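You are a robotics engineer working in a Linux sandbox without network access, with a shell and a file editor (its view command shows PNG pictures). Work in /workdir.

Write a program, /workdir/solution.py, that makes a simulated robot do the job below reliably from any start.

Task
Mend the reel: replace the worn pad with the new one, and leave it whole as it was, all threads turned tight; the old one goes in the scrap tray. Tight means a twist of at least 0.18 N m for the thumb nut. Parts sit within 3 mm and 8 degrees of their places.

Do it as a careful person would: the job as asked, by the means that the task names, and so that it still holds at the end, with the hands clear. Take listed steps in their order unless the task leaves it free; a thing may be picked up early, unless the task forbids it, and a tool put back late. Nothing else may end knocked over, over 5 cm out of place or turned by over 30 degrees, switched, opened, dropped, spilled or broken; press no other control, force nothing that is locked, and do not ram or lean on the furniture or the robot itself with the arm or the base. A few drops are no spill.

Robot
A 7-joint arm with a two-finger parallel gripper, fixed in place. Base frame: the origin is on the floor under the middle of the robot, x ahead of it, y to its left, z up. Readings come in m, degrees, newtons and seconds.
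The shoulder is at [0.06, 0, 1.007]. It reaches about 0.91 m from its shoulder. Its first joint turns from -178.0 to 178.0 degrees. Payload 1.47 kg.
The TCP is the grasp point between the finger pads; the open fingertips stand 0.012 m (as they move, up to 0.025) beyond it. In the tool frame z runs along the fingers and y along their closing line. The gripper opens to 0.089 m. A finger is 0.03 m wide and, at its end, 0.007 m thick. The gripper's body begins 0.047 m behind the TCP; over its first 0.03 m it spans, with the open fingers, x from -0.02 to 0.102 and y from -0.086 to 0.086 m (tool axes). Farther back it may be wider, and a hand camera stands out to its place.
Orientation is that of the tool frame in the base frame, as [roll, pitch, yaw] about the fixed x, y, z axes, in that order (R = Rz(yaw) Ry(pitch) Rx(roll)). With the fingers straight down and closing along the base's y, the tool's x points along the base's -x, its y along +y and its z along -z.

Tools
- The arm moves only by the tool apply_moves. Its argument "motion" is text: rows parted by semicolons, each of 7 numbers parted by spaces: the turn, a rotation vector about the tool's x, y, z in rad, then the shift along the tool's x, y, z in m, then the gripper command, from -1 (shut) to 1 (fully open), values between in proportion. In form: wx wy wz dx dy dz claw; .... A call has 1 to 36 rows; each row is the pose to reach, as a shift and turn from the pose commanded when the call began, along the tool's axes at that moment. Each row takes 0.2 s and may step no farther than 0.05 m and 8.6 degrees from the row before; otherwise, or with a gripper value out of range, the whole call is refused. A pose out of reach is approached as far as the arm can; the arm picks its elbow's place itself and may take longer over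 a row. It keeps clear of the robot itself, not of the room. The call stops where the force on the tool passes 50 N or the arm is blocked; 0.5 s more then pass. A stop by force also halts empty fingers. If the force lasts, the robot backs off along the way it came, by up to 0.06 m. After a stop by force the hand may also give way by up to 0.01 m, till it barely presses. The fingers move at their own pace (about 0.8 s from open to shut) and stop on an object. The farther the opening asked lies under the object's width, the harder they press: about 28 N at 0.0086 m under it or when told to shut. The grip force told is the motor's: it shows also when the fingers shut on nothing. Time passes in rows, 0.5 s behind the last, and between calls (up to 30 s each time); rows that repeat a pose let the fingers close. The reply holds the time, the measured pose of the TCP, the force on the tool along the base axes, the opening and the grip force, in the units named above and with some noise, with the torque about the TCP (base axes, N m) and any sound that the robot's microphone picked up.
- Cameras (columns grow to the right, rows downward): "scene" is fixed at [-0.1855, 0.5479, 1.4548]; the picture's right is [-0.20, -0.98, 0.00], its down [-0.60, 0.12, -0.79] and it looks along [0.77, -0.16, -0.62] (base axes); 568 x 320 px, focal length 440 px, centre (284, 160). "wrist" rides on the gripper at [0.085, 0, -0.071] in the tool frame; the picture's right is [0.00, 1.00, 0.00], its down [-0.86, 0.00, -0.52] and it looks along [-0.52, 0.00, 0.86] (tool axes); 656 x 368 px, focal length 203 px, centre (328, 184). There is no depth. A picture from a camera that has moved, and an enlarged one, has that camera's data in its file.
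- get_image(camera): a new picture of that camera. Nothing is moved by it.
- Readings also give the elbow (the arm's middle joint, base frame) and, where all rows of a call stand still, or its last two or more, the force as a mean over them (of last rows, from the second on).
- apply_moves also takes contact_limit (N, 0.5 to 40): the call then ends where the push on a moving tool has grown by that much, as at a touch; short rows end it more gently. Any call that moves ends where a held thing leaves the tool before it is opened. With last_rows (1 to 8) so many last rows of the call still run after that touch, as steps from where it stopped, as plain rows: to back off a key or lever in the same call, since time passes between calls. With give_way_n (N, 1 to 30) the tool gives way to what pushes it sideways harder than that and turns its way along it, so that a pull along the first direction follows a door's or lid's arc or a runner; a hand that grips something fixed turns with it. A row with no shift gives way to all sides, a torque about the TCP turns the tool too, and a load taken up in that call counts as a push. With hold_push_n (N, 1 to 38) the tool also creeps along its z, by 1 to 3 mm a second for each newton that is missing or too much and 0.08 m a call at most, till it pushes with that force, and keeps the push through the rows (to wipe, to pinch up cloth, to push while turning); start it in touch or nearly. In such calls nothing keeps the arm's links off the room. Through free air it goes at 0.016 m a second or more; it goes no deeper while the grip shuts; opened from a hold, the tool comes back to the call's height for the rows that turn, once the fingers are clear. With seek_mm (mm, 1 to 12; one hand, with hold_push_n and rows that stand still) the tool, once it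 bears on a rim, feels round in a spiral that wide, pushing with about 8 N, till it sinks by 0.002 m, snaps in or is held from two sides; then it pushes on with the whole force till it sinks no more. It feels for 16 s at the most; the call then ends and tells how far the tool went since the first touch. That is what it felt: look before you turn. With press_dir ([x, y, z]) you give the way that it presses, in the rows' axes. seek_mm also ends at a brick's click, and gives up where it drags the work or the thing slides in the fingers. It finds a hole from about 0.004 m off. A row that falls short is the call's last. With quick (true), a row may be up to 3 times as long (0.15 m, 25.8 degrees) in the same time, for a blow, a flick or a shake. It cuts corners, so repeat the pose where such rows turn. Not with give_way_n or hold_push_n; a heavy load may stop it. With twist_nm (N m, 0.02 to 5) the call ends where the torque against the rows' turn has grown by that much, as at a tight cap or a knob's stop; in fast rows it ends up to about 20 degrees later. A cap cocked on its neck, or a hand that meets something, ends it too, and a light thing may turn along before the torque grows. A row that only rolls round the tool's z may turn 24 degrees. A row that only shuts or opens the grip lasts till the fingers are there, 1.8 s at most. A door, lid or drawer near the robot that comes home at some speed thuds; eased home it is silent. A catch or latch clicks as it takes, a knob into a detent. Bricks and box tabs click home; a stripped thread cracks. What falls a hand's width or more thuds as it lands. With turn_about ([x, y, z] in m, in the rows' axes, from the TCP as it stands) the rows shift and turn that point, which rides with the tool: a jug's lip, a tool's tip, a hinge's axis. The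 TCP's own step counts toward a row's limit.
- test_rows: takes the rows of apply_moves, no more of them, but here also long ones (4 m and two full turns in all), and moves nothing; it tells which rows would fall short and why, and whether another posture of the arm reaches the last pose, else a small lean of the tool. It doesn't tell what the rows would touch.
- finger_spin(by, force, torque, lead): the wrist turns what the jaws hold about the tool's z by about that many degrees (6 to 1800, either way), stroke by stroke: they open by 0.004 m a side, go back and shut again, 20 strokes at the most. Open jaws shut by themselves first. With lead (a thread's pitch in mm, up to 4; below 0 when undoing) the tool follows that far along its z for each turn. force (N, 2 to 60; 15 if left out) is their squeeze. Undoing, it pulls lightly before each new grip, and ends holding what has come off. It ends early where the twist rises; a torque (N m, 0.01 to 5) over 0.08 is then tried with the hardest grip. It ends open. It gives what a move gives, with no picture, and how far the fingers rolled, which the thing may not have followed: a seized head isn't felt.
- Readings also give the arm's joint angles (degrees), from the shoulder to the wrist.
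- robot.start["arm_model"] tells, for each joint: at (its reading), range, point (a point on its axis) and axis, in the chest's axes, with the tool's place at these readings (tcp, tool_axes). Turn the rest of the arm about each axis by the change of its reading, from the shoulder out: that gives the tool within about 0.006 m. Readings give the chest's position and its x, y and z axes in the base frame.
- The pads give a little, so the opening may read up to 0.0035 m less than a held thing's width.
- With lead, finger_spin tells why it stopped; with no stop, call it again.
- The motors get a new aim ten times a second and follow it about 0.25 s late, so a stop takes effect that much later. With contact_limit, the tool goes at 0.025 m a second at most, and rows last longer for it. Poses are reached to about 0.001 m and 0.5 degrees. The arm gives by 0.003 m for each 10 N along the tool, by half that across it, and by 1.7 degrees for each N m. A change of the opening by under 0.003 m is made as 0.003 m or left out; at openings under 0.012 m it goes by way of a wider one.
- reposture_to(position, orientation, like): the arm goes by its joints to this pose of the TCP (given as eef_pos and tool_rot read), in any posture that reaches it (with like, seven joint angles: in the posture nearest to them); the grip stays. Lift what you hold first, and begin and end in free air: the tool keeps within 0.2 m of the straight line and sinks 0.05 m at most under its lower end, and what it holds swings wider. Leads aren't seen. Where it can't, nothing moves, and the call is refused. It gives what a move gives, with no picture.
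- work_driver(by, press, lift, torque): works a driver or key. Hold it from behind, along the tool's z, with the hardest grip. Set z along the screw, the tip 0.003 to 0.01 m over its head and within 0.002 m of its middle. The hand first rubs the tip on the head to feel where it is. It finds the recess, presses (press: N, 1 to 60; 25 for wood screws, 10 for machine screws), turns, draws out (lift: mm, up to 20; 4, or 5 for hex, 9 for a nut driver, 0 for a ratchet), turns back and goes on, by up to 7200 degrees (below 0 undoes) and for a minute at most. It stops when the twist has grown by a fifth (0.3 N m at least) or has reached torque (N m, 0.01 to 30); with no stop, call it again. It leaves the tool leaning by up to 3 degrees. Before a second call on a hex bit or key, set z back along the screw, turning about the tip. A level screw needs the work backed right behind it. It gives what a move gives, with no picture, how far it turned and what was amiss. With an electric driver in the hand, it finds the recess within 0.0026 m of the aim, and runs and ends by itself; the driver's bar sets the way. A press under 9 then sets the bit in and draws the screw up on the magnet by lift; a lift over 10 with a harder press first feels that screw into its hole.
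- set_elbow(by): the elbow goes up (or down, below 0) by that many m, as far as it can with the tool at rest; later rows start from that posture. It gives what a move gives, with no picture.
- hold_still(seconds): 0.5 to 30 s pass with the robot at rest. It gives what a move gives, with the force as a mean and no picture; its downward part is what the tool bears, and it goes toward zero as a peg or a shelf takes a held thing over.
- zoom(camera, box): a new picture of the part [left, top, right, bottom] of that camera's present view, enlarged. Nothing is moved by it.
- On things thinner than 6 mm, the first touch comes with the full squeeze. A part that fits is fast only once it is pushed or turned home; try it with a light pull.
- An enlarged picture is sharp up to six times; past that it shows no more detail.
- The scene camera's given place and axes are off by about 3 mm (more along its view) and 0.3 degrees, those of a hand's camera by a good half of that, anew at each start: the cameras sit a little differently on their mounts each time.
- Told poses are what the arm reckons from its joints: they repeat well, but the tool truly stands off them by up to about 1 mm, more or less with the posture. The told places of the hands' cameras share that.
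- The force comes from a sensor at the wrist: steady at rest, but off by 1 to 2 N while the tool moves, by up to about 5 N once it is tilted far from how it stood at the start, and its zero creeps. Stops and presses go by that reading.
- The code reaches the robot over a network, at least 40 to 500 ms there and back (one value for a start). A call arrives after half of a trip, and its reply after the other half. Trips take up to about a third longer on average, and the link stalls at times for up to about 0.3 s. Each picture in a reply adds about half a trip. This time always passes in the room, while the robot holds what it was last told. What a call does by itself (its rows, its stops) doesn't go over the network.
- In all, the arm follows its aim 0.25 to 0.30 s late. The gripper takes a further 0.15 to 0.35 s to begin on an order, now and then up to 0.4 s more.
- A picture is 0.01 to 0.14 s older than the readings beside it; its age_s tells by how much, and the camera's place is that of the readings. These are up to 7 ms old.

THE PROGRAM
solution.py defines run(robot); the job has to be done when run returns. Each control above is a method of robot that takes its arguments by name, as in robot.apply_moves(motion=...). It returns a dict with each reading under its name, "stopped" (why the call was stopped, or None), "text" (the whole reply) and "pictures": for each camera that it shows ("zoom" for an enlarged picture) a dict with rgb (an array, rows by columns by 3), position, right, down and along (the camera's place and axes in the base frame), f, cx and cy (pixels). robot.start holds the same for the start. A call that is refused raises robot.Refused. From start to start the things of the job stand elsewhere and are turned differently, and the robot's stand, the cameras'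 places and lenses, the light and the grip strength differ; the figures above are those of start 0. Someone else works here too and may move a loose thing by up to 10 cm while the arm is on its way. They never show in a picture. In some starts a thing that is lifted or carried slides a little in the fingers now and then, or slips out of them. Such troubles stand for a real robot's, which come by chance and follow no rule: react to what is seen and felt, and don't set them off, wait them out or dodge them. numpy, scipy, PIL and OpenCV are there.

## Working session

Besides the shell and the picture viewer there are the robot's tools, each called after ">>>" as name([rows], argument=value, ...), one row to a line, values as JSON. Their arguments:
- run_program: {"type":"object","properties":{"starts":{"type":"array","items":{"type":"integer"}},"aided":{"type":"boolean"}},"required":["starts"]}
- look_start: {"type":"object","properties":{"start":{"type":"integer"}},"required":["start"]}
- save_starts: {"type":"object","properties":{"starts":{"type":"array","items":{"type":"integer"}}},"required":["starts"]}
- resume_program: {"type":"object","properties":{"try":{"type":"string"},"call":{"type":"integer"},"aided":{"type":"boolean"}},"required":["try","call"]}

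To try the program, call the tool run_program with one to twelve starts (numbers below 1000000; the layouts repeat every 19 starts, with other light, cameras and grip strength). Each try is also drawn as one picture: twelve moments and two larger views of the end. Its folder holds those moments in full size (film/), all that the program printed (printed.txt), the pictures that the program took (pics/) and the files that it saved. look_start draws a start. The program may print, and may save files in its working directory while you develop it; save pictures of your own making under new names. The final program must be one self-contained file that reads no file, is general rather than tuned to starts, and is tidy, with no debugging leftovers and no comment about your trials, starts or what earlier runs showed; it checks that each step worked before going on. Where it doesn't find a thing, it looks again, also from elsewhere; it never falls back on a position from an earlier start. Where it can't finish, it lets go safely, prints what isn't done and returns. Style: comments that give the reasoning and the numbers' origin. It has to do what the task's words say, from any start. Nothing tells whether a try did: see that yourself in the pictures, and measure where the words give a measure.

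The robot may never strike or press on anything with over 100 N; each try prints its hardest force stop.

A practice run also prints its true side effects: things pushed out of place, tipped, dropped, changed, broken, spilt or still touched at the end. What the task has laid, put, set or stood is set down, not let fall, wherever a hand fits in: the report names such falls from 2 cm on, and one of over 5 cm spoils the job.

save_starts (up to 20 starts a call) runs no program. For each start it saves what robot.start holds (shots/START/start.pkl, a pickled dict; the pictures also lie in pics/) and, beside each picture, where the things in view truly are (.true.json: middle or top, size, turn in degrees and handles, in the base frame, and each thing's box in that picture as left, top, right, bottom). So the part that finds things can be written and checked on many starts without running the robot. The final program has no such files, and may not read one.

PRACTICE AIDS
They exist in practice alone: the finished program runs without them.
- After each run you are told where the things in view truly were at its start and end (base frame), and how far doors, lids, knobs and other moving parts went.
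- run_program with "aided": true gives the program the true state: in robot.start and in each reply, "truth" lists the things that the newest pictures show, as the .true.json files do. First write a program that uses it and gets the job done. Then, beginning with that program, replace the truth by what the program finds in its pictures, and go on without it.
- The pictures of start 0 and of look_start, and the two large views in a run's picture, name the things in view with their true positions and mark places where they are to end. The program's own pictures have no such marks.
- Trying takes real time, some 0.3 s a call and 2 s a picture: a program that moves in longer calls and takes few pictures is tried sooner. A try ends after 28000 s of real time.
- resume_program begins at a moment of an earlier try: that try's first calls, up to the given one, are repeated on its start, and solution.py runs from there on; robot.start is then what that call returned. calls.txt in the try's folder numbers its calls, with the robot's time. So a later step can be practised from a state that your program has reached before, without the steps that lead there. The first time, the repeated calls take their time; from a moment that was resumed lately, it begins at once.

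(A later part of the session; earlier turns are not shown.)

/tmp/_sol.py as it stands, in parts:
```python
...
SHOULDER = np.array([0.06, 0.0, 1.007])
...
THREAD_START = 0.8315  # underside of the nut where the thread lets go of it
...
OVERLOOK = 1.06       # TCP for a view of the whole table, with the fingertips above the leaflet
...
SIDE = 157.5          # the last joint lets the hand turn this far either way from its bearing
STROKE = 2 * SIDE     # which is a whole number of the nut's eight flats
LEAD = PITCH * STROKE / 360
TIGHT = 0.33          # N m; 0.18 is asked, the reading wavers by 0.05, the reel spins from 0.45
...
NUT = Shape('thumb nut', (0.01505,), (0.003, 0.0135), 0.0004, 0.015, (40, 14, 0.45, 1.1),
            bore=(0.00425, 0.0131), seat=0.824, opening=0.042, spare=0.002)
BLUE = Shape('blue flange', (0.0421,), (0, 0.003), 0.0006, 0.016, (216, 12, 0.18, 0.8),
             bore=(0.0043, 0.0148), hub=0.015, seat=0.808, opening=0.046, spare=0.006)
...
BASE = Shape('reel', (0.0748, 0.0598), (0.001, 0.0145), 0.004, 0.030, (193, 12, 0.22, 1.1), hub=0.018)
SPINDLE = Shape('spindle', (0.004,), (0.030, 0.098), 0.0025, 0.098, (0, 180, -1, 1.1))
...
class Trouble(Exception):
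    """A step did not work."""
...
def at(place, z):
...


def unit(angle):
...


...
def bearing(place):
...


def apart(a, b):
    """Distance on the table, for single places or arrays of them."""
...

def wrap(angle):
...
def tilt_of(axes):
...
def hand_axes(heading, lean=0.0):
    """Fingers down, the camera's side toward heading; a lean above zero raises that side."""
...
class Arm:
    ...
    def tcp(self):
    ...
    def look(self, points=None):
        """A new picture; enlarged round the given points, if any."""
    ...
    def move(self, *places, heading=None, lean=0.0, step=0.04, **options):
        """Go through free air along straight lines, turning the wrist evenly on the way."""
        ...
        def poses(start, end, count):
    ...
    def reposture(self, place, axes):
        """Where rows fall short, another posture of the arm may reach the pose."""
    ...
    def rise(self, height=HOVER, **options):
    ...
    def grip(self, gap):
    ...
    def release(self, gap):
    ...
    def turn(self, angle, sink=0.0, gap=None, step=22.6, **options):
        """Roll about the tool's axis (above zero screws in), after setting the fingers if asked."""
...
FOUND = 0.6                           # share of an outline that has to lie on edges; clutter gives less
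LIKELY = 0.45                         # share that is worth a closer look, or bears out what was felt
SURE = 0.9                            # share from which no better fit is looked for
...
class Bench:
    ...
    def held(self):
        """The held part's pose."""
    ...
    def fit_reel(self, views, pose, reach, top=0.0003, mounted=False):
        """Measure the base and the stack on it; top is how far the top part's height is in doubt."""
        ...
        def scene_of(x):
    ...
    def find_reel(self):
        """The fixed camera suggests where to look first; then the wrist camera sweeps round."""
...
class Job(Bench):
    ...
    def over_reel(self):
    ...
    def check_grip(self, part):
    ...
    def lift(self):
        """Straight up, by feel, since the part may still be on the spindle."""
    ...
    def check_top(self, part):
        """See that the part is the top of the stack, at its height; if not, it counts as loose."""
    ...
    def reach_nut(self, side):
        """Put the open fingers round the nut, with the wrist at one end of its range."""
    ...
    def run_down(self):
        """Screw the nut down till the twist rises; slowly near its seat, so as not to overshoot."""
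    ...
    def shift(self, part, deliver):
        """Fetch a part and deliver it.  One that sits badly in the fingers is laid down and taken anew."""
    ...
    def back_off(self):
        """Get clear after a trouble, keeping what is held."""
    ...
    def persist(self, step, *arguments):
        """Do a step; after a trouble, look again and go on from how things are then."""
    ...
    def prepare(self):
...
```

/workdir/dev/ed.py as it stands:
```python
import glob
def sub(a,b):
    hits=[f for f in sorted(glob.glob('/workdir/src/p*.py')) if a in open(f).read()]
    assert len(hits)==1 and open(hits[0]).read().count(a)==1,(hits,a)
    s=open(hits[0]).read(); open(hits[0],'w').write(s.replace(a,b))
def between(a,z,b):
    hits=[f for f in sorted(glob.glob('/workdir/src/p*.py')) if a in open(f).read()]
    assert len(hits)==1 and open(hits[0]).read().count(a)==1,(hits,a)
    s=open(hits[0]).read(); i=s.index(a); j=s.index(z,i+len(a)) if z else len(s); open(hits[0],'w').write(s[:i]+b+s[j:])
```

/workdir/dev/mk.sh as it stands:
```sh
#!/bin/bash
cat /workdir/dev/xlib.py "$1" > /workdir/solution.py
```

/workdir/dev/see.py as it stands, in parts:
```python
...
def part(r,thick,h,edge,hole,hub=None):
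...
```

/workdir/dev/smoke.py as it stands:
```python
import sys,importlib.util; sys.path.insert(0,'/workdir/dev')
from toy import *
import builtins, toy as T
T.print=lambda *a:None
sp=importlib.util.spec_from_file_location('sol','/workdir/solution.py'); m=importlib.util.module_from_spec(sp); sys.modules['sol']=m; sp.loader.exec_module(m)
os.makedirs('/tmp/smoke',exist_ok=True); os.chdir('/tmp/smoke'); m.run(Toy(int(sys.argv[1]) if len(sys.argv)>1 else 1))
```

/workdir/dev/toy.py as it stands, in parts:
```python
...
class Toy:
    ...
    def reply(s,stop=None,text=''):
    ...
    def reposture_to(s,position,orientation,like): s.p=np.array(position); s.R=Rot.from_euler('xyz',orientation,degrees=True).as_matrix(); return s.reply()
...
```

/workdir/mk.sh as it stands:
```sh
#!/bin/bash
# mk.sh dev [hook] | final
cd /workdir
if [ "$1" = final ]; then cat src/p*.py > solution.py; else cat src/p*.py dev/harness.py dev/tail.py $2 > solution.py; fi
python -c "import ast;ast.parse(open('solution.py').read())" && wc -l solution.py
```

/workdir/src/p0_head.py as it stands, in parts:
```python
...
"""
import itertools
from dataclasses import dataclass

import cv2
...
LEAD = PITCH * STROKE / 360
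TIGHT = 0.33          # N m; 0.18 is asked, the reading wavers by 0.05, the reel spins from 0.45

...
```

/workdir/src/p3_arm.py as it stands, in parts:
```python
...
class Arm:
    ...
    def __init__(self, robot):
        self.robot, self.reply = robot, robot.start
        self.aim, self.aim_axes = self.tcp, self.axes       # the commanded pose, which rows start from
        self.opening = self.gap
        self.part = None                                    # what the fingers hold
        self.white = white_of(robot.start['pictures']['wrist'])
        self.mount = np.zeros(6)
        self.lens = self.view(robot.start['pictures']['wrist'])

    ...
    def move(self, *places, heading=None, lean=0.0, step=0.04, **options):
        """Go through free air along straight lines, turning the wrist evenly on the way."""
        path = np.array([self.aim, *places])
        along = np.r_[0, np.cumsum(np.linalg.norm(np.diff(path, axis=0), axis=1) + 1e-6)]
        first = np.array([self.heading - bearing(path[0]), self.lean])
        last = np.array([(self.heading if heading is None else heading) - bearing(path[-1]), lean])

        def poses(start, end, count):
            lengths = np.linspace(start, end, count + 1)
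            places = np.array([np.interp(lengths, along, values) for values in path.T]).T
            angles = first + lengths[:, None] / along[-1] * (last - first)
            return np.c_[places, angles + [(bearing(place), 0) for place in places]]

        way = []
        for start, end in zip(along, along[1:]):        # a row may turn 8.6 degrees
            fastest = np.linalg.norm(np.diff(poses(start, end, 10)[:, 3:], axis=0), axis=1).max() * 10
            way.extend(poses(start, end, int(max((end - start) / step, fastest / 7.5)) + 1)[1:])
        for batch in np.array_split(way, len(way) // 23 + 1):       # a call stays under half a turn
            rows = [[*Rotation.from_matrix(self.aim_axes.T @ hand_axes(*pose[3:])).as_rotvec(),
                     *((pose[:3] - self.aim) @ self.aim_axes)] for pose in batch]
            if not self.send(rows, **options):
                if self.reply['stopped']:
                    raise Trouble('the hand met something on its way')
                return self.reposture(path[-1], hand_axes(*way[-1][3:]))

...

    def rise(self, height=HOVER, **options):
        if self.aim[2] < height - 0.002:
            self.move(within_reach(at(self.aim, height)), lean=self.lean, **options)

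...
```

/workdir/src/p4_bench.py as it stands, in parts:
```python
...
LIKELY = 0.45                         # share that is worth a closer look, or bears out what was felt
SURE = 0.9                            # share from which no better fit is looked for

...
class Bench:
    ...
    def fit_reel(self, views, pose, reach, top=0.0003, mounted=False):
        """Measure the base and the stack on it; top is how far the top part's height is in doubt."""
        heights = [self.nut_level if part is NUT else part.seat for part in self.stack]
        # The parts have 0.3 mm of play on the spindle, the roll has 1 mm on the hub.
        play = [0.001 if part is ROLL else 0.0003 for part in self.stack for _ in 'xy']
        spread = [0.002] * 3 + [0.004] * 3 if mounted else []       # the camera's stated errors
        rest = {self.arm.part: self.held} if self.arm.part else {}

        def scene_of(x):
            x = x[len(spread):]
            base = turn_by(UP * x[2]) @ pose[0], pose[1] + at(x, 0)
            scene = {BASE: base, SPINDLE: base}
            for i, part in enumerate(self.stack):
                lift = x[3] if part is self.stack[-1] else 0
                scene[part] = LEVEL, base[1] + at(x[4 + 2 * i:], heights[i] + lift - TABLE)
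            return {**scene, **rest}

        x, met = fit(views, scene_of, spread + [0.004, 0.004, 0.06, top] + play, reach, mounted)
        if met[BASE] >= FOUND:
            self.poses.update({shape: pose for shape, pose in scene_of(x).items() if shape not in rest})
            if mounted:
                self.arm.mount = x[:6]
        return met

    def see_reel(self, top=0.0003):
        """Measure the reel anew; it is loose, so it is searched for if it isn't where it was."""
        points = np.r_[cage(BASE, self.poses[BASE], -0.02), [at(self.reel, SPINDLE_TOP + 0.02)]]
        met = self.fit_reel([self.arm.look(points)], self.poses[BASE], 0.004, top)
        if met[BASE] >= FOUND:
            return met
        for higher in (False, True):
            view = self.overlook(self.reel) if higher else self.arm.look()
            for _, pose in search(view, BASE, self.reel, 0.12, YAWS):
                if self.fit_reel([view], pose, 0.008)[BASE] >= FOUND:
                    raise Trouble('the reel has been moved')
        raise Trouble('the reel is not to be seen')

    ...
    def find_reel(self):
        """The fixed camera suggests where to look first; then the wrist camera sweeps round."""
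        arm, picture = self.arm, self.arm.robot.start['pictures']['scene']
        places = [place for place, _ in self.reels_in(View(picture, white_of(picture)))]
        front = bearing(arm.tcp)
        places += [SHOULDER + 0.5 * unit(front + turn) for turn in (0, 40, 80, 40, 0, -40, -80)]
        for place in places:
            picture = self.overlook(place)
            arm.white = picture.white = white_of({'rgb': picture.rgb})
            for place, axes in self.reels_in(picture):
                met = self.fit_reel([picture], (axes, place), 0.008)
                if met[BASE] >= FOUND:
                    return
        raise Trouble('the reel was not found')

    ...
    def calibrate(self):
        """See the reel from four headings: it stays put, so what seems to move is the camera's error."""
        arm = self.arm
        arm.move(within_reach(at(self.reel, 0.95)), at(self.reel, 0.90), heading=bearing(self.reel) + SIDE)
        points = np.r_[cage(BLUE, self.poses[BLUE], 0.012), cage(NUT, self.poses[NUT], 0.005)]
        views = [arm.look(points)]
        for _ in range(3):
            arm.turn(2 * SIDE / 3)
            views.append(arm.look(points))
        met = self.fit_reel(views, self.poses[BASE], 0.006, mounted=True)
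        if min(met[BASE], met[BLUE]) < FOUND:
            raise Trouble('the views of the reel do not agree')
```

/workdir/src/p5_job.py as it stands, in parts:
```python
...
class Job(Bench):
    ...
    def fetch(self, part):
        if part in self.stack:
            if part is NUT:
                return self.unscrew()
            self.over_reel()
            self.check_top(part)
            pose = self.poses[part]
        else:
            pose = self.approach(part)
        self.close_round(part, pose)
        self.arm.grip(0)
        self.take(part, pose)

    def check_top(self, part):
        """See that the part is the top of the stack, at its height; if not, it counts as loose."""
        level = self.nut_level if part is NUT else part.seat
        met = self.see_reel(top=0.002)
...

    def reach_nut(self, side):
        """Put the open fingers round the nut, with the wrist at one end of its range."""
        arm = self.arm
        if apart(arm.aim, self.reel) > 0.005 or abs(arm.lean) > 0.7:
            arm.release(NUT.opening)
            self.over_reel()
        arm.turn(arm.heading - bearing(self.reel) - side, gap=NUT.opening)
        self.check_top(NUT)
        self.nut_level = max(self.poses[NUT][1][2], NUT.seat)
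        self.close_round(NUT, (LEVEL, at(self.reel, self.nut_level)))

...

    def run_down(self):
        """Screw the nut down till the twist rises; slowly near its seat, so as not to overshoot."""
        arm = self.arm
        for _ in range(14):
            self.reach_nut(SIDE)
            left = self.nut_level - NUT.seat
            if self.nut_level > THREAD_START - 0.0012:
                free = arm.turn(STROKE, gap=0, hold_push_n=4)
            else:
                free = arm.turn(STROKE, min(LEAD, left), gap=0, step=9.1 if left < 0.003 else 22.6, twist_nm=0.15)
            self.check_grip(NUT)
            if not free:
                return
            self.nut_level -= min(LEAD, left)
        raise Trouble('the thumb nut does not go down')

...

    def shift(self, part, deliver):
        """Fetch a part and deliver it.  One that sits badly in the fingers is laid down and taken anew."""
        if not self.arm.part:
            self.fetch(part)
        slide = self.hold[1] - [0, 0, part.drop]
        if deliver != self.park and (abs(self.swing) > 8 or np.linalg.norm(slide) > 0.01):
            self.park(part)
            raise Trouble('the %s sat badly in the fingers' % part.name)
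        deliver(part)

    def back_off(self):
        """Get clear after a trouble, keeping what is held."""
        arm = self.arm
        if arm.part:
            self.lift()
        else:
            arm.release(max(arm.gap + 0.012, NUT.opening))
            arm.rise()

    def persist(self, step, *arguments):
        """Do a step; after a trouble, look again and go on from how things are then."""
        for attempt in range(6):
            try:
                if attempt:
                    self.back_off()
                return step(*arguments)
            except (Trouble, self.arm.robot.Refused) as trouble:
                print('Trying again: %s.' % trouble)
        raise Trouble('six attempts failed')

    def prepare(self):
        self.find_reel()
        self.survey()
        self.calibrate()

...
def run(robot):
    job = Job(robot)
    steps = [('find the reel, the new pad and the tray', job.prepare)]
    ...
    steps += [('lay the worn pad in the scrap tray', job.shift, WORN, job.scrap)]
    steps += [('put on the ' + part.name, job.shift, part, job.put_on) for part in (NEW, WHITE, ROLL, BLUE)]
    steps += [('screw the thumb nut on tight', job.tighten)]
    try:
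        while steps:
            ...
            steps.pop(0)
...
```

View /workdir/m1.png

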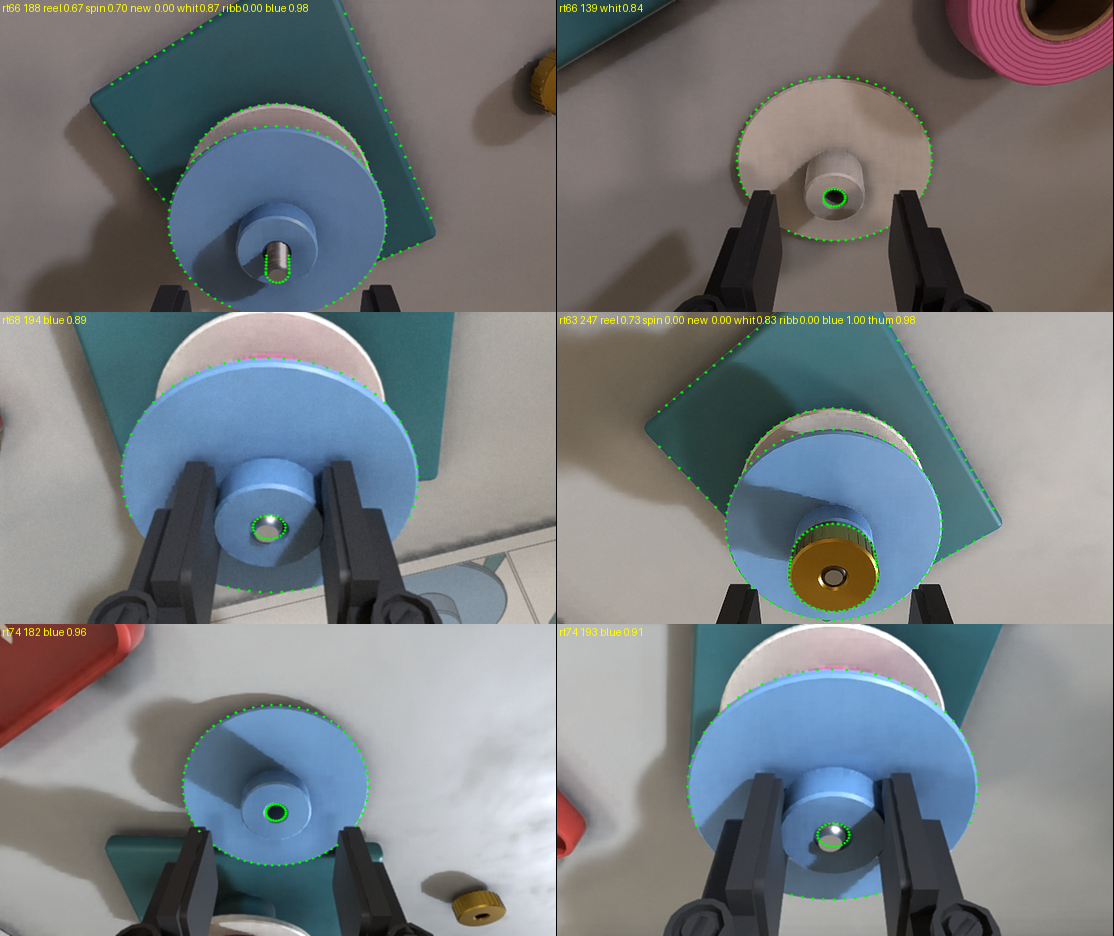

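```bash
cd /workdir && python - <<'E'
import sys; sys.path.insert(0,'dev')
from ed import *
sub("SURE = 0.9                            #","SURE = 0.85                           #")
sub("import itertools\n","import itertools\nfrom contextlib import suppress\n")
sub("TIGHT = 0.33          # N m; 0.18 is asked, the reading wavers by 0.05, the reel spins from 0.45",
    "TIGHT = 0.31          # N m; 0.18 is asked, a reading wavers by 0.1, and the reel turns along from 0.45")
# posture
sub("        self.part = None                                    # what the fingers hold\n",
    "        self.part = None                                    # what the fingers hold\n        self.cramped = False                                # the posture has kept the hand from a place\n")
between("                return self.reposture(path[-1]","    def rise(",'''                if np.linalg.norm(path[-1] - self.tcp) > 0.004 or tilt_of(hand_axes(*way[-1][3:]).T @ self.axes) > 2:
                    self.cramped = True
                    raise Trouble('the arm fell short of a place')

    def straighten(self):
        """Go by the joints to a posture with the elbow bent and upright, high over the table.

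        Rows can't leave a posture with the elbow locked straight, and an elbow that is swung
        far to the side winds the first joint up to its stop as the arm reaches out.
        """
        front, height = bearing(self.tcp), max(self.tcp[2], OVERLOOK)
        for radius in (0.5, 0.3):             # a wide swing of the elbow needs the arm drawn in
            place = at(SHOULDER + min(radius, apart(self.tcp, SHOULDER)) * unit(front), height)
            with suppress(Trouble):
                self.rise(0.93)
                self.move(place, lean=self.lean)
            with suppress(self.robot.Refused):
                self.reply = self.robot.reposture_to(position=place.tolist(), orientation=[180, 0, wrap(front + 120)],
                                                     like=[front, 0, 0, 100, 0, 80, -120])
                self.aim, self.aim_axes, self.cramped = self.tcp, self.axes, False
                return

''')
sub('''            arm.release(max(arm.gap + 0.012, NUT.opening))
            arm.rise()
''','''            arm.release(max(arm.gap + 0.012, NUT.opening))
            arm.rise()
''')
between("    def back_off(self):","    def persist(",'''    def back_off(self):
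        """Get clear after a trouble, keeping what is held."""
        arm = self.arm
        if arm.part:
            self.lift()
        else:
            arm.release(max(arm.gap + 0.012, NUT.opening))
        if arm.cramped:
            arm.straighten()
        elif not arm.part:
            arm.rise()

''')
sub('''    def prepare(self):
        self.find_reel()''','''    def prepare(self):
        self.arm.straighten()
        self.find_reel()''')
# reel seen
sub('''        if met[BASE] >= FOUND:
            self.poses.update({shape: pose for shape, pose in scene_of(x).items() if shape not in rest})
            if mounted:
                self.arm.mount = x[:6]
        return met
''','''        # A highlight can spoil a side of the plate; then a clear fit of what stands on it bears it out.
        if met[BASE] < (LIKELY if max(met[shape] for shape in [SPINDLE, *self.stack]) > SURE else FOUND):
            return None
        self.poses.update({shape: pose for shape, pose in scene_of(x).items() if shape not in rest})
        if mounted:
            self.arm.mount = x[:6]
        return met
''')
sub('''        """Measure the base and the stack on it; top is how far the top part's height is in doubt."""''',
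'''        """Measure the base and the stack on it; top is how far the top part's height is in doubt.

        Returns how well each thing fits, or None if the reel is not there.
        """''')
sub('''        met = self.fit_reel([self.arm.look(points)], self.poses[BASE], 0.004, top)
        if met[BASE] >= FOUND:
            return met''','''        if met := self.fit_reel([self.arm.look(points)], self.poses[BASE], 0.004, top):
            return met''')
sub("if self.fit_reel([view], pose, 0.008)[BASE] >= FOUND:","if self.fit_reel([view], pose, 0.008):")
sub('''                met = self.fit_reel([picture], (axes, place), 0.008)
                if met[BASE] >= FOUND:
                    return''','''                if self.fit_reel([picture], (axes, place), 0.008):
                    return''')
sub("        if min(met[BASE], met[BLUE]) < FOUND:","        if not met or met[BLUE] < FOUND:")
# put_on / tighten
between("        if part is NUT:\n            arm.turn(STROKE, hold_push_n=4) ","    def reach_nut(",'''        if part is NUT:
            arm.turn(STROKE, hold_push_n=4)             # a light push lets the thread take it
            self.nut_level = self.underside
        self.stack.append(part)
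        arm.release(part.opening)

    def build(self, part):
        """Put a part on, unless an earlier attempt has, and see that it lies in its place."""
        if part not in self.stack:
            self.shift(part, self.put_on)
        self.over_reel()
        self.check_top(part)

''')
between("    def run_down(self):","    def shift(",'''    def screw_in(self):
        """One stroke down the thread, slow near the seat.  Returns whether the twist stayed low."""
        arm = self.arm
        self.reach_nut(SIDE)
        left = self.nut_level - NUT.seat
        if self.nut_level > THREAD_START - 0.0012:
            free = arm.turn(STROKE, gap=0, hold_push_n=4)
        else:
            free = arm.turn(STROKE, min(LEAD, left), gap=0, step=9.1 if left < 0.003 else 22.6, twist_nm=0.15)
        self.check_grip(NUT)
        self.nut_level -= min(LEAD, left)
        return free

    def snug(self):
        """Turn on in small steps, reading the twist at the wrist.  Returns whether the nut is tight."""
        arm = self.arm
        if arm.heading - bearing(self.reel) < 80 - SIDE:        # too little of the wrist's range is left
            arm.turn(-90, gap=NUT.opening)
            arm.grip(0)
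        # The twist builds up over some 30 degrees, and the fingers may first slip on by one flat, 45.
        # A long mean is sure enough at a lower twist, so the reel is never dragged far round.
        twists = [0.0] * 10
        for _ in range(40):
            arm.turn(2)
            twists.append(arm.reply['ft_torque'][2])
            if np.mean(twists[-3:]) > TIGHT or np.mean(twists[-10:]) > 0.24:
                return True
        return False

    def tighten(self):
        """Put the nut on and screw it down; it has to be tight by the twist and seated by the look."""
        if NUT not in self.stack:
            self.shift(NUT, self.put_on)
        if not any(not self.screw_in() and self.snug() for _ in range(14)):
            raise Trouble('the thumb nut does not get tight')
        self.arm.release(NUT.opening)
        self.arm.rise()
        self.nut_level = NUT.seat
        self.check_top(NUT)

''')
sub("    steps += [('put on the ' + part.name, job.shift, part, job.put_on) for part","    steps += [('put on the ' + part.name, job.build, part) for part")
E
cat > dev/hook_cramp.py <<'E'

def HOOK(job,spy):
    if abs(spy.start['eef_pos'][1]-0.014)<0.001:     # practice: meet the joint stop on purpose
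        st=job.arm.straighten; n=[0]
        def skip():
            n[0]+=1
            if n[0]>1: st()
        job.arm.straighten=skip
E
grep -n "reposture" dev/toy.py | head; ./mk.sh dev dev/hook_cramp.py && timeout 500 python dev/smoke.py 2>&1 | tail -5
```

```text
60:    def reposture_to(s,position,orientation,like): s.p=np.array(position); s.R=Rot.from_euler('xyz',orientation,degrees=True).as_matrix(); return s.reply()
1385 solution.py
t=351 n=230 Done: the reel is whole with the new pad, the nut is tight and the worn pad is in the tray.
real min 1
```

>>> run_program(starts=[70,88,107,85,79,89,108,92,90,87,93,77], aided=true)

```text
start 70: the program ran to its end; ended at 461 s after 263 calls; force stops 0; side effects: none; picture: runs/016_start70/film.png
truly, at the start (base frame, m): reel base middle [0.507, 0.503, 0.789], turned -63.0 degrees; new pad middle [0.669, 0.216, 0.744], turned -130.0 degrees; white reel flange middle [0.507, 0.503, 0.79], turned -63.0 degrees; satin ribbon roll middle [0.507, 0.503, 0.795], turned -63.0 degrees; blue reel flange middle [0.507, 0.503, 0.816], turned -63.0 degrees; thumb nut middle [0.507, 0.503, 0.831], turned -63.0 degrees; scrap tray top [0.666, 0.394, 0.744], turned -50.0 degrees
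truly, at the end (base frame, m): reel base middle [0.507, 0.503, 0.789], turned -63.0 degrees; white reel flange middle [0.508, 0.503, 0.79], turned -67.0 degrees; satin ribbon roll middle [0.509, 0.504, 0.795], turned -63.0 degrees; blue reel flange middle [0.508, 0.503, 0.816], turned -63.0 degrees; thumb nut middle [0.507, 0.503, 0.831], turned -31.0 degrees; worn pad middle [0.665, 0.393, 0.748], turned 134.0 degrees; scrap tray top [0.666, 0.394, 0.744], turned -50.0 degrees; leaflet middle [0.616, 0.723, 0.873], turned -53.0 degrees; scrap tray middle [0.666, 0.394, 0.75], turned -50.0 degrees; thread mast middle [0.262, 0.785, 0.835], turned -135.0 degrees; mast block middle [0.262, 0.785, 0.76], turned -45.0 degrees; green serger cone middle [0.141, 0.665, 0.787], turned -135.0 degrees
t=10 n=7 Trying again: the arm fell short of a place.
t=458 n=261 Done: the reel is whole with the new pad, the nut is tight and the worn pad is in the tray.
real min 39

start 88: the program ran to its end; ended at 391 s after 247 calls; force stops 0; side effects: none; picture: runs/016_start88/film.png
truly, at the start (base frame, m): reel base middle [0.344, 0.293, 0.789], turned -109.0 degrees; new pad middle [0.385, 0.135, 0.744], turned -138.0 degrees; white reel flange middle [0.344, 0.293, 0.79], turned -109.0 degrees; satin ribbon roll middle [0.344, 0.293, 0.795], turned -109.0 degrees; blue reel flange middle [0.344, 0.293, 0.816], turned -109.0 degrees; thumb nut middle [0.344, 0.293, 0.831], turned -109.0 degrees; scrap tray top [0.59, 0.234, 0.744], turned -41.0 degrees; flower center middle [0.562, -0.032, 0.748], turned -135.0 degrees; leaf pair middle [0.615, -0.092, 0.744], turned -35.0 degrees; leaf pair middle [0.619, 0.018, 0.744], turned -70.0 degrees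; flower center middle [0.682, -0.053, 0.748], turned -135.0 degrees; pink blossom middle [0.693, 0.085, 0.744], turned -135.0 degrees; purple blossom middle [0.746, 0.011, 0.744], turned -118.0 degrees; scrap tray middle [0.59, 0.234, 0.75], turned -41.0 degrees; lawn block middle [0.82, -0.155, 0.753], turned -45.0 degrees; flower center middle [0.838, 0.011, 0.748], turned -135.0 degrees
truly, at the end (base frame, m): reel base middle [0.344, 0.293, 0.789], turned -109.0 degrees; white reel flange middle [0.344, 0.293, 0.79], turned -109.0 degrees; satin ribbon roll middle [0.344, 0.293, 0.795], turned -110.0 degrees; blue reel flange middle [0.344, 0.293, 0.816], turned -110.0 degrees; thumb nut middle [0.344, 0.293, 0.831], turned -77.0 degrees; worn pad middle [0.59, 0.233, 0.748], turned 111.0 degrees; scrap tray middle [0.591, 0.234, 0.75], turned -41.0 degrees; leaflet middle [0.614, 0.535, 0.873], turned -49.0 degrees; leaf pair middle [0.619, 0.018, 0.744], turned -70.0 degrees; flower center middle [0.562, -0.032, 0.748], turned -135.0 degrees
t=388 n=245 Done: the reel is whole with the new pad, the nut is tight and the worn pad is in the tray.
real min 34

start 107: the program ran to its end; ended at 449 s after 242 calls; force stops 0; side effects: none; picture: runs/016_start107/film.png
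truly, at the start (base frame, m): reel base middle [0.344, 0.293, 0.789], turned -109.0 degrees; new pad middle [0.385, 0.135, 0.744], turned -138.0 degrees; white reel flange middle [0.344, 0.293, 0.79], turned -109.0 degrees; satin ribbon roll middle [0.344, 0.293, 0.795], turned -109.0 degrees; blue reel flange middle [0.344, 0.293, 0.816], turned -109.0 degrees; thumb nut middle [0.344, 0.293, 0.831], turned -109.0 degrees; scrap tray top [0.59, 0.233, 0.744], turned -41.0 degrees; leaflet middle [0.615, 0.535, 0.873], turned -49.0 degrees; scrap tray middle [0.59, 0.233, 0.75], turned -41.0 degrees
truly, at the end (base frame, m): reel base middle [0.344, 0.293, 0.789], turned -109.0 degrees; white reel flange middle [0.345, 0.293, 0.79], turned -109.0 degrees; satin ribbon roll middle [0.345, 0.293, 0.795], turned -110.0 degrees; blue reel flange middle [0.344, 0.294, 0.816], turned -109.0 degrees; thumb nut middle [0.344, 0.293, 0.831], turned -76.0 degrees; worn pad middle [0.591, 0.234, 0.748], turned 115.0 degrees; scrap tray top [0.59, 0.233, 0.744], turned -41.0 degrees; scrap tray middle [0.59, 0.233, 0.75], turned -41.0 degrees; leaflet middle [0.615, 0.535, 0.873], turned -49.0 degrees
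t=446 n=240 Done: the reel is whole with the new pad, the nut is tight and the worn pad is in the tray.
real min 39

start 85: the program ran to its end; ended at 387 s after 233 calls; force stops 0; side effects: none; picture: runs/016_start85/film.png
truly, at the start (base frame, m): reel base middle [0.236, 0.422, 0.789], turned -107.0 degrees; new pad middle [0.469, 0.107, 0.744], turned 97.0 degrees; white reel flange middle [0.236, 0.422, 0.79], turned -107.0 degrees; satin ribbon roll middle [0.236, 0.422, 0.795], turned -107.0 degrees; blue reel flange middle [0.236, 0.422, 0.816], turned -107.0 degrees; thumb nut middle [0.236, 0.422, 0.831], turned -107.0 degrees; scrap tray top [0.474, 0.294, 0.744], turned 2.0 degrees; flower center middle [0.527, 0.004, 0.748], turned -135.0 degrees; leaf pair middle [0.583, 0.053, 0.744], turned -70.0 degrees; scrap tray middle [0.474, 0.294, 0.75], turned 2.0 degrees; leaf pair middle [0.58, -0.056, 0.744], turned -35.0 degrees
truly, at the end (base frame, m): reel base middle [0.236, 0.421, 0.789], turned -107.0 degrees; white reel flange middle [0.236, 0.422, 0.79], turned -111.0 degrees; satin ribbon roll middle [0.235, 0.423, 0.795], turned -115.0 degrees; blue reel flange middle [0.236, 0.421, 0.816], turned -113.0 degrees; thumb nut middle [0.236, 0.421, 0.831], turned -80.0 degrees; worn pad middle [0.473, 0.294, 0.748], turned 141.0 degrees; scrap tray top [0.474, 0.294, 0.744], turned 2.0 degrees; scrap tray middle [0.474, 0.294, 0.75], turned 2.0 degrees; thread mast middle [0.085, 0.75, 0.835], turned -135.0 degrees; leaflet middle [0.518, 0.651, 0.873], turned -49.0 degrees; green serger cone middle [-0.035, 0.629, 0.787], turned -135.0 degrees; mast block middle [0.085, 0.75, 0.76], turned -45.0 degrees
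t=384 n=231 Done: the reel is whole with the new pad, the nut is tight and the worn pad is in the tray.
real min 37

start 79: the program ran to its end; ended at 410 s after 248 calls; force stops 0; side effects: none; picture: runs/016_start79/film.png
truly, at the start (base frame, m): reel base middle [0.337, 0.45, 0.789], turned -46.0 degrees; new pad middle [0.413, 0.326, 0.744], turned -116.0 degrees; white reel flange middle [0.337, 0.45, 0.79], turned -46.0 degrees; satin ribbon roll middle [0.337, 0.45, 0.795], turned -46.0 degrees; blue reel flange middle [0.337, 0.45, 0.816], turned -46.0 degrees; thumb nut middle [0.337, 0.45, 0.831], turned -46.0 degrees; scrap tray top [0.485, 0.228, 0.744], turned -28.0 degrees; green serger cone middle [-0.035, 0.629, 0.787], turned -135.0 degrees; scrap tray middle [0.485, 0.228, 0.75], turned -28.0 degrees
truly, at the end (base frame, m): reel base middle [0.337, 0.45, 0.789], turned -46.0 degrees; white reel flange middle [0.337, 0.45, 0.79], turned -37.0 degrees; satin ribbon roll middle [0.336, 0.451, 0.795], turned -44.0 degrees; blue reel flange middle [0.336, 0.45, 0.816], turned -45.0 degrees; thumb nut middle [0.337, 0.45, 0.831], turned -14.0 degrees; worn pad middle [0.485, 0.227, 0.748], turned -173.0 degrees; scrap tray top [0.485, 0.228, 0.744], turned -28.0 degrees; leaflet middle [0.535, 0.533, 0.873], turned -40.0 degrees; scrap tray middle [0.485, 0.228, 0.75], turned -28.0 degrees; thread mast middle [0.085, 0.75, 0.835], turned -135.0 degrees; mast block middle [0.085, 0.75, 0.76], turned -45.0 degrees; green serger cone middle [-0.035, 0.629, 0.787], turned -135.0 degrees
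t=161 n=93 Trying again: the white flange slipped out of the fingers.
t=407 n=246 Done: the reel is whole with the new pad, the nut is tight and the worn pad is in the tray.
real min 37

start 89: the program ran to its end; ended at 424 s after 251 calls; force stops 0; side effects: none; picture: runs/016_start89/film.png
truly, at the start (base frame, m): reel base middle [0.507, 0.503, 0.789], turned -63.0 degrees; new pad middle [0.669, 0.216, 0.744], turned -130.0 degrees; white reel flange middle [0.507, 0.503, 0.79], turned -63.0 degrees; satin ribbon roll middle [0.507, 0.503, 0.795], turned -63.0 degrees; blue reel flange middle [0.507, 0.503, 0.816], turned -63.0 degrees; thumb nut middle [0.507, 0.503, 0.831], turned -63.0 degrees; scrap tray top [0.666, 0.394, 0.744], turned -50.0 degrees
truly, at the end (base frame, m): reel base middle [0.507, 0.503, 0.789], turned -63.0 degrees; white reel flange middle [0.508, 0.504, 0.79], turned -63.0 degrees; satin ribbon roll middle [0.508, 0.504, 0.795], turned -64.0 degrees; blue reel flange middle [0.508, 0.503, 0.816], turned -63.0 degrees; thumb nut middle [0.507, 0.503, 0.831], turned -30.0 degrees; worn pad middle [0.667, 0.393, 0.748], turned -81.0 degrees; scrap tray top [0.666, 0.394, 0.744], turned -50.0 degrees; leaflet middle [0.616, 0.724, 0.873], turned -53.0 degrees; scrap tray middle [0.666, 0.394, 0.75], turned -50.0 degrees; thread mast middle [0.261, 0.785, 0.835], turned -135.0 degrees; mast block middle [0.261, 0.785, 0.76], turned -45.0 degrees; green serger cone middle [0.141, 0.665, 0.787], turned -135.0 degrees
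t=420 n=249 Done: the reel is whole with the new pad, the nut is tight and the worn pad is in the tray.
real min 40

start 108: the program ran to its end; ended at 449 s after 276 calls; force stops 0; side effects: none; picture: runs/016_start108/film.png
truly, at the start (base frame, m): reel base middle [0.507, 0.503, 0.789], turned -63.0 degrees; new pad middle [0.669, 0.216, 0.744], turned -130.0 degrees; white reel flange middle [0.507, 0.503, 0.79], turned -63.0 degrees; satin ribbon roll middle [0.507, 0.503, 0.795], turned -63.0 degrees; blue reel flange middle [0.507, 0.503, 0.816], turned -63.0 degrees; thumb nut middle [0.507, 0.503, 0.831], turned -63.0 degrees; scrap tray top [0.666, 0.394, 0.744], turned -50.0 degrees
truly, at the end (base frame, m): reel base middle [0.507, 0.503, 0.789], turned -63.0 degrees; white reel flange middle [0.508, 0.503, 0.79], turned -63.0 degrees; satin ribbon roll middle [0.509, 0.504, 0.795], turned -64.0 degrees; blue reel flange middle [0.508, 0.503, 0.816], turned -63.0 degrees; thumb nut middle [0.507, 0.503, 0.831], turned -32.0 degrees; worn pad middle [0.667, 0.396, 0.748], turned 134.0 degrees; scrap tray top [0.666, 0.394, 0.744], turned -50.0 degrees; leaflet middle [0.616, 0.724, 0.873], turned -53.0 degrees; scrap tray middle [0.666, 0.394, 0.75], turned -50.0 degrees; thread mast middle [0.261, 0.785, 0.835], turned -135.0 degrees; mast block middle [0.261, 0.785, 0.76], turned -45.0 degrees; green serger cone middle [0.141, 0.665, 0.787], turned -135.0 degrees
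t=202 n=115 Trying again: something is under the worn pad.
t=210 n=122 Trying again: something is under the worn pad.
t=446 n=274 Done: the reel is whole with the new pad, the nut is tight and the worn pad is in the tray.
real min 38

start 92: the program ran to its end; ended at 480 s after 239 calls; force stops 0; side effects: none; picture: runs/016_start92/film.png
truly, at the start (base frame, m): reel base middle [0.175, 0.459, 0.789], turned -27.0 degrees; new pad middle [0.298, 0.345, 0.744], turned 66.0 degrees; white reel flange middle [0.175, 0.459, 0.79], turned -27.0 degrees; satin ribbon roll middle [0.175, 0.459, 0.795], turned -27.0 degrees; blue reel flange middle [0.175, 0.459, 0.816], turned -27.0 degrees; thumb nut middle [0.175, 0.459, 0.831], turned -27.0 degrees; scrap tray top [0.502, 0.294, 0.744], turned 107.0 degrees; green serger cone middle [-0.071, 0.735, 0.787], turned -135.0 degrees
truly, at the end (base frame, m): reel base middle [0.175, 0.459, 0.789], turned -27.0 degrees; white reel flange middle [0.175, 0.46, 0.79], turned -25.0 degrees; satin ribbon roll middle [0.175, 0.46, 0.795], turned -27.0 degrees; blue reel flange middle [0.175, 0.46, 0.816], turned -26.0 degrees; thumb nut middle [0.175, 0.459, 0.831], turned 9.0 degrees; worn pad middle [0.502, 0.293, 0.748], turned -71.0 degrees; scrap tray top [0.502, 0.294, 0.744], turned 107.0 degrees; leaflet middle [0.405, 0.699, 0.873], turned -35.0 degrees; green serger cone middle [-0.071, 0.735, 0.787], turned -135.0 degrees; scrap tray middle [0.502, 0.294, 0.75], turned 107.0 degrees; thread mast middle [0.049, 0.856, 0.835], turned -135.0 degrees
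t=476 n=237 Done: the reel is whole with the new pad, the nut is tight and the worn pad is in the tray.
real min 40

start 90: the program ran to its end; ended at 411 s after 249 calls; force stops 0; side effects: none; picture: runs/016_start90/film.png
truly, at the start (base frame, m): reel base middle [0.23, 0.472, 0.789], turned -57.0 degrees; new pad middle [0.335, 0.373, 0.744], turned 117.0 degrees; white reel flange middle [0.23, 0.472, 0.79], turned -57.0 degrees; satin ribbon roll middle [0.23, 0.472, 0.795], turned -57.0 degrees; blue reel flange middle [0.23, 0.472, 0.816], turned -57.0 degrees; thumb nut middle [0.23, 0.472, 0.831], turned -57.0 degrees; scrap tray top [0.483, 0.303, 0.744], turned -6.0 degrees; green serger cone middle [-0.035, 0.7, 0.787], turned -135.0 degrees; thread mast middle [0.085, 0.82, 0.835], turned -135.0 degrees; cone holder middle [-0.134, 0.757, 0.76], turned -135.0 degrees; yellow serger cone middle [-0.05, 0.827, 0.787], turned -135.0 degrees; mast block middle [0.085, 0.82, 0.76], turned -45.0 degrees
truly, at the end (base frame, m): reel base middle [0.23, 0.472, 0.789], turned -57.0 degrees; white reel flange middle [0.23, 0.473, 0.79], turned -64.0 degrees; blue reel flange middle [0.23, 0.473, 0.816], turned -59.0 degrees; thumb nut middle [0.23, 0.472, 0.831], turned -32.0 degrees; worn pad middle [0.481, 0.303, 0.748], turned -174.0 degrees; scrap tray top [0.483, 0.303, 0.744], turned -6.0 degrees; leaflet middle [0.443, 0.739, 0.873], turned -29.0 degrees; scrap tray middle [0.483, 0.303, 0.75], turned -6.0 degrees; green serger cone middle [-0.035, 0.7, 0.787], turned -135.0 degrees; thread mast middle [0.085, 0.82, 0.835], turned -135.0 degrees; mast block middle [0.085, 0.82, 0.76], turned -45.0 degrees
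t=409 n=247 Done: the reel is whole with the new pad, the nut is tight and the worn pad is in the tray.
real min 36

start 87: the program ran to its end; ended at 499 s after 250 calls; force stops 0; side effects: none; picture: runs/016_start87/film.png
truly, at the start (base frame, m): reel base middle [0.525, 0.5, 0.789], turned -60.0 degrees; new pad middle [0.484, 0.186, 0.744], turned 109.0 degrees; white reel flange middle [0.525, 0.5, 0.79], turned -60.0 degrees; satin ribbon roll middle [0.525, 0.5, 0.795], turned -60.0 degrees; blue reel flange middle [0.525, 0.5, 0.816], turned -60.0 degrees; thumb nut middle [0.525, 0.5, 0.831], turned -60.0 degrees; scrap tray top [0.629, 0.328, 0.744], turned 155.0 degrees; flower center middle [0.668, 0.004, 0.748], turned -135.0 degrees
truly, at the end (base frame, m): reel base middle [0.525, 0.5, 0.789], turned -60.0 degrees; white reel flange middle [0.526, 0.501, 0.79], turned -59.0 degrees; satin ribbon roll middle [0.526, 0.501, 0.795], turned -59.0 degrees; blue reel flange middle [0.525, 0.501, 0.816], turned -58.0 degrees; thumb nut middle [0.525, 0.5, 0.831], turned -73.0 degrees; worn pad middle [0.628, 0.328, 0.748], turned -174.0 degrees; scrap tray top [0.629, 0.328, 0.744], turned 155.0 degrees; leaflet middle [0.703, 0.654, 0.873], turned -45.0 degrees; scrap tray middle [0.629, 0.328, 0.75], turned 155.0 degrees; mast block middle [0.226, 0.75, 0.76], turned -45.0 degrees
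t=495 n=248 Done: the reel is whole with the new pad, the nut is tight and the worn pad is in the tray.
real min 43

start 93: the program ran to its end; ended at 497 s after 273 calls; force stops 0; side effects: none; picture: runs/016_start93/film.png
truly, at the start (base frame, m): reel base middle [0.414, 0.596, 0.789], turned 25.0 degrees; new pad middle [0.342, 0.423, 0.744], turned 21.0 degrees; white reel flange middle [0.414, 0.596, 0.79], turned 25.0 degrees; satin ribbon roll middle [0.414, 0.596, 0.795], turned 25.0 degrees; blue reel flange middle [0.414, 0.596, 0.816], turned 25.0 degrees; thumb nut middle [0.414, 0.596, 0.831], turned 25.0 degrees; scrap tray top [0.587, 0.469, 0.744], turned -32.0 degrees
truly, at the end (base frame, m): reel base middle [0.414, 0.596, 0.789], turned 25.0 degrees; white reel flange middle [0.414, 0.596, 0.79], turned 30.0 degrees; satin ribbon roll middle [0.414, 0.597, 0.795], turned 24.0 degrees; blue reel flange middle [0.414, 0.596, 0.816], turned 13.0 degrees; thumb nut middle [0.414, 0.596, 0.831], turned 3.0 degrees; worn pad middle [0.587, 0.47, 0.748], turned -117.0 degrees; scrap tray top [0.587, 0.469, 0.744], turned -32.0 degrees; scrap tray middle [0.587, 0.469, 0.75], turned -32.0 degrees; leaflet middle [0.626, 0.803, 0.873], turned -51.0 degrees; thread mast middle [0.155, 0.891, 0.835], turned -135.0 degrees; mast block middle [0.155, 0.891, 0.76], turned -45.0 degrees
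t=141 n=70 Trying again: the blue flange slipped out of the fingers.
t=204 n=111 Trying again: the white flange slipped out of the fingers.
t=494 n=271 Done: the reel is whole with the new pad, the nut is tight and the worn pad is in the tray.
real min 42

start 77: the program ran to its end; ended at 418 s after 261 calls; force stops 0; side effects: none; picture: runs/016_start77/film.png
truly, at the start (base frame, m): reel base middle [0.404, 0.517, 0.789], turned -19.0 degrees; new pad middle [0.47, 0.274, 0.744], turned 122.0 degrees; white reel flange middle [0.404, 0.517, 0.79], turned -19.0 degrees; satin ribbon roll middle [0.404, 0.517, 0.795], turned -19.0 degrees; blue reel flange middle [0.404, 0.517, 0.816], turned -19.0 degrees; thumb nut middle [0.404, 0.517, 0.831], turned -19.0 degrees; scrap tray top [0.552, 0.365, 0.744], turned 147.0 degrees; green serger cone middle [0.071, 0.665, 0.787], turned -135.0 degrees
truly, at the end (base frame, m): reel base middle [0.404, 0.517, 0.789], turned -19.0 degrees; white reel flange middle [0.405, 0.517, 0.79], turned -20.0 degrees; satin ribbon roll middle [0.404, 0.518, 0.795], turned -18.0 degrees; blue reel flange middle [0.404, 0.517, 0.816], turned -32.0 degrees; thumb nut middle [0.404, 0.517, 0.831], turned -5.0 degrees; worn pad middle [0.553, 0.366, 0.748], turned -146.0 degrees; scrap tray top [0.552, 0.365, 0.744], turned 147.0 degrees; scrap tray middle [0.552, 0.365, 0.75], turned 147.0 degrees; leaflet middle [0.637, 0.677, 0.873], turned -29.0 degrees; thread mast middle [0.191, 0.785, 0.835], turned -135.0 degrees; mast block middle [0.191, 0.785, 0.76], turned -45.0 degrees; green serger cone middle [0.071, 0.665, 0.787], turned -135.0 degrees
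t=289 n=186 Trying again: the blue flange slipped out of the fingers.
t=416 n=259 Done: the reel is whole with the new pad, the nut is tight and the worn pad is in the tray.
real min 36
```

```bash
cd /workdir && ls && wc -l src/*.py && cat mk.sh && ls runs | tail -30
```

```text
__pycache__
dev
m1.png
m2.png
mk.sh
pics
runs
shots
solution.py
src
src_v1
start0
  166 src/p0_head.py
  249 src/p1_vision.py
   91 src/p2_table.py
  170 src/p3_arm.py
  212 src/p4_bench.py
  431 src/p5_job.py
 1319 total
#!/bin/bash
# mk.sh dev [hook] | final
cd /workdir
if [ "$1" = final ]; then cat src/p*.py > solution.py; else cat src/p*.py dev/harness.py dev/tail.py $2 > solution.py; fi
python -c "import ast;ast.parse(open('solution.py').read())" && wc -l solution.py
012_start35
012_start36
012_start38
013_start57
013_start58
013_start59
013_start60
013_start63
013_start66
013_start68
013_start69
013_start70
013_start72
013_start74
013_start75
015_start69
015_start70
015_start8
016_start107
016_start108
016_start70
016_start77
016_start79
016_start85
016_start87
016_start88
016_start89
016_start90
016_start92
016_start93
```

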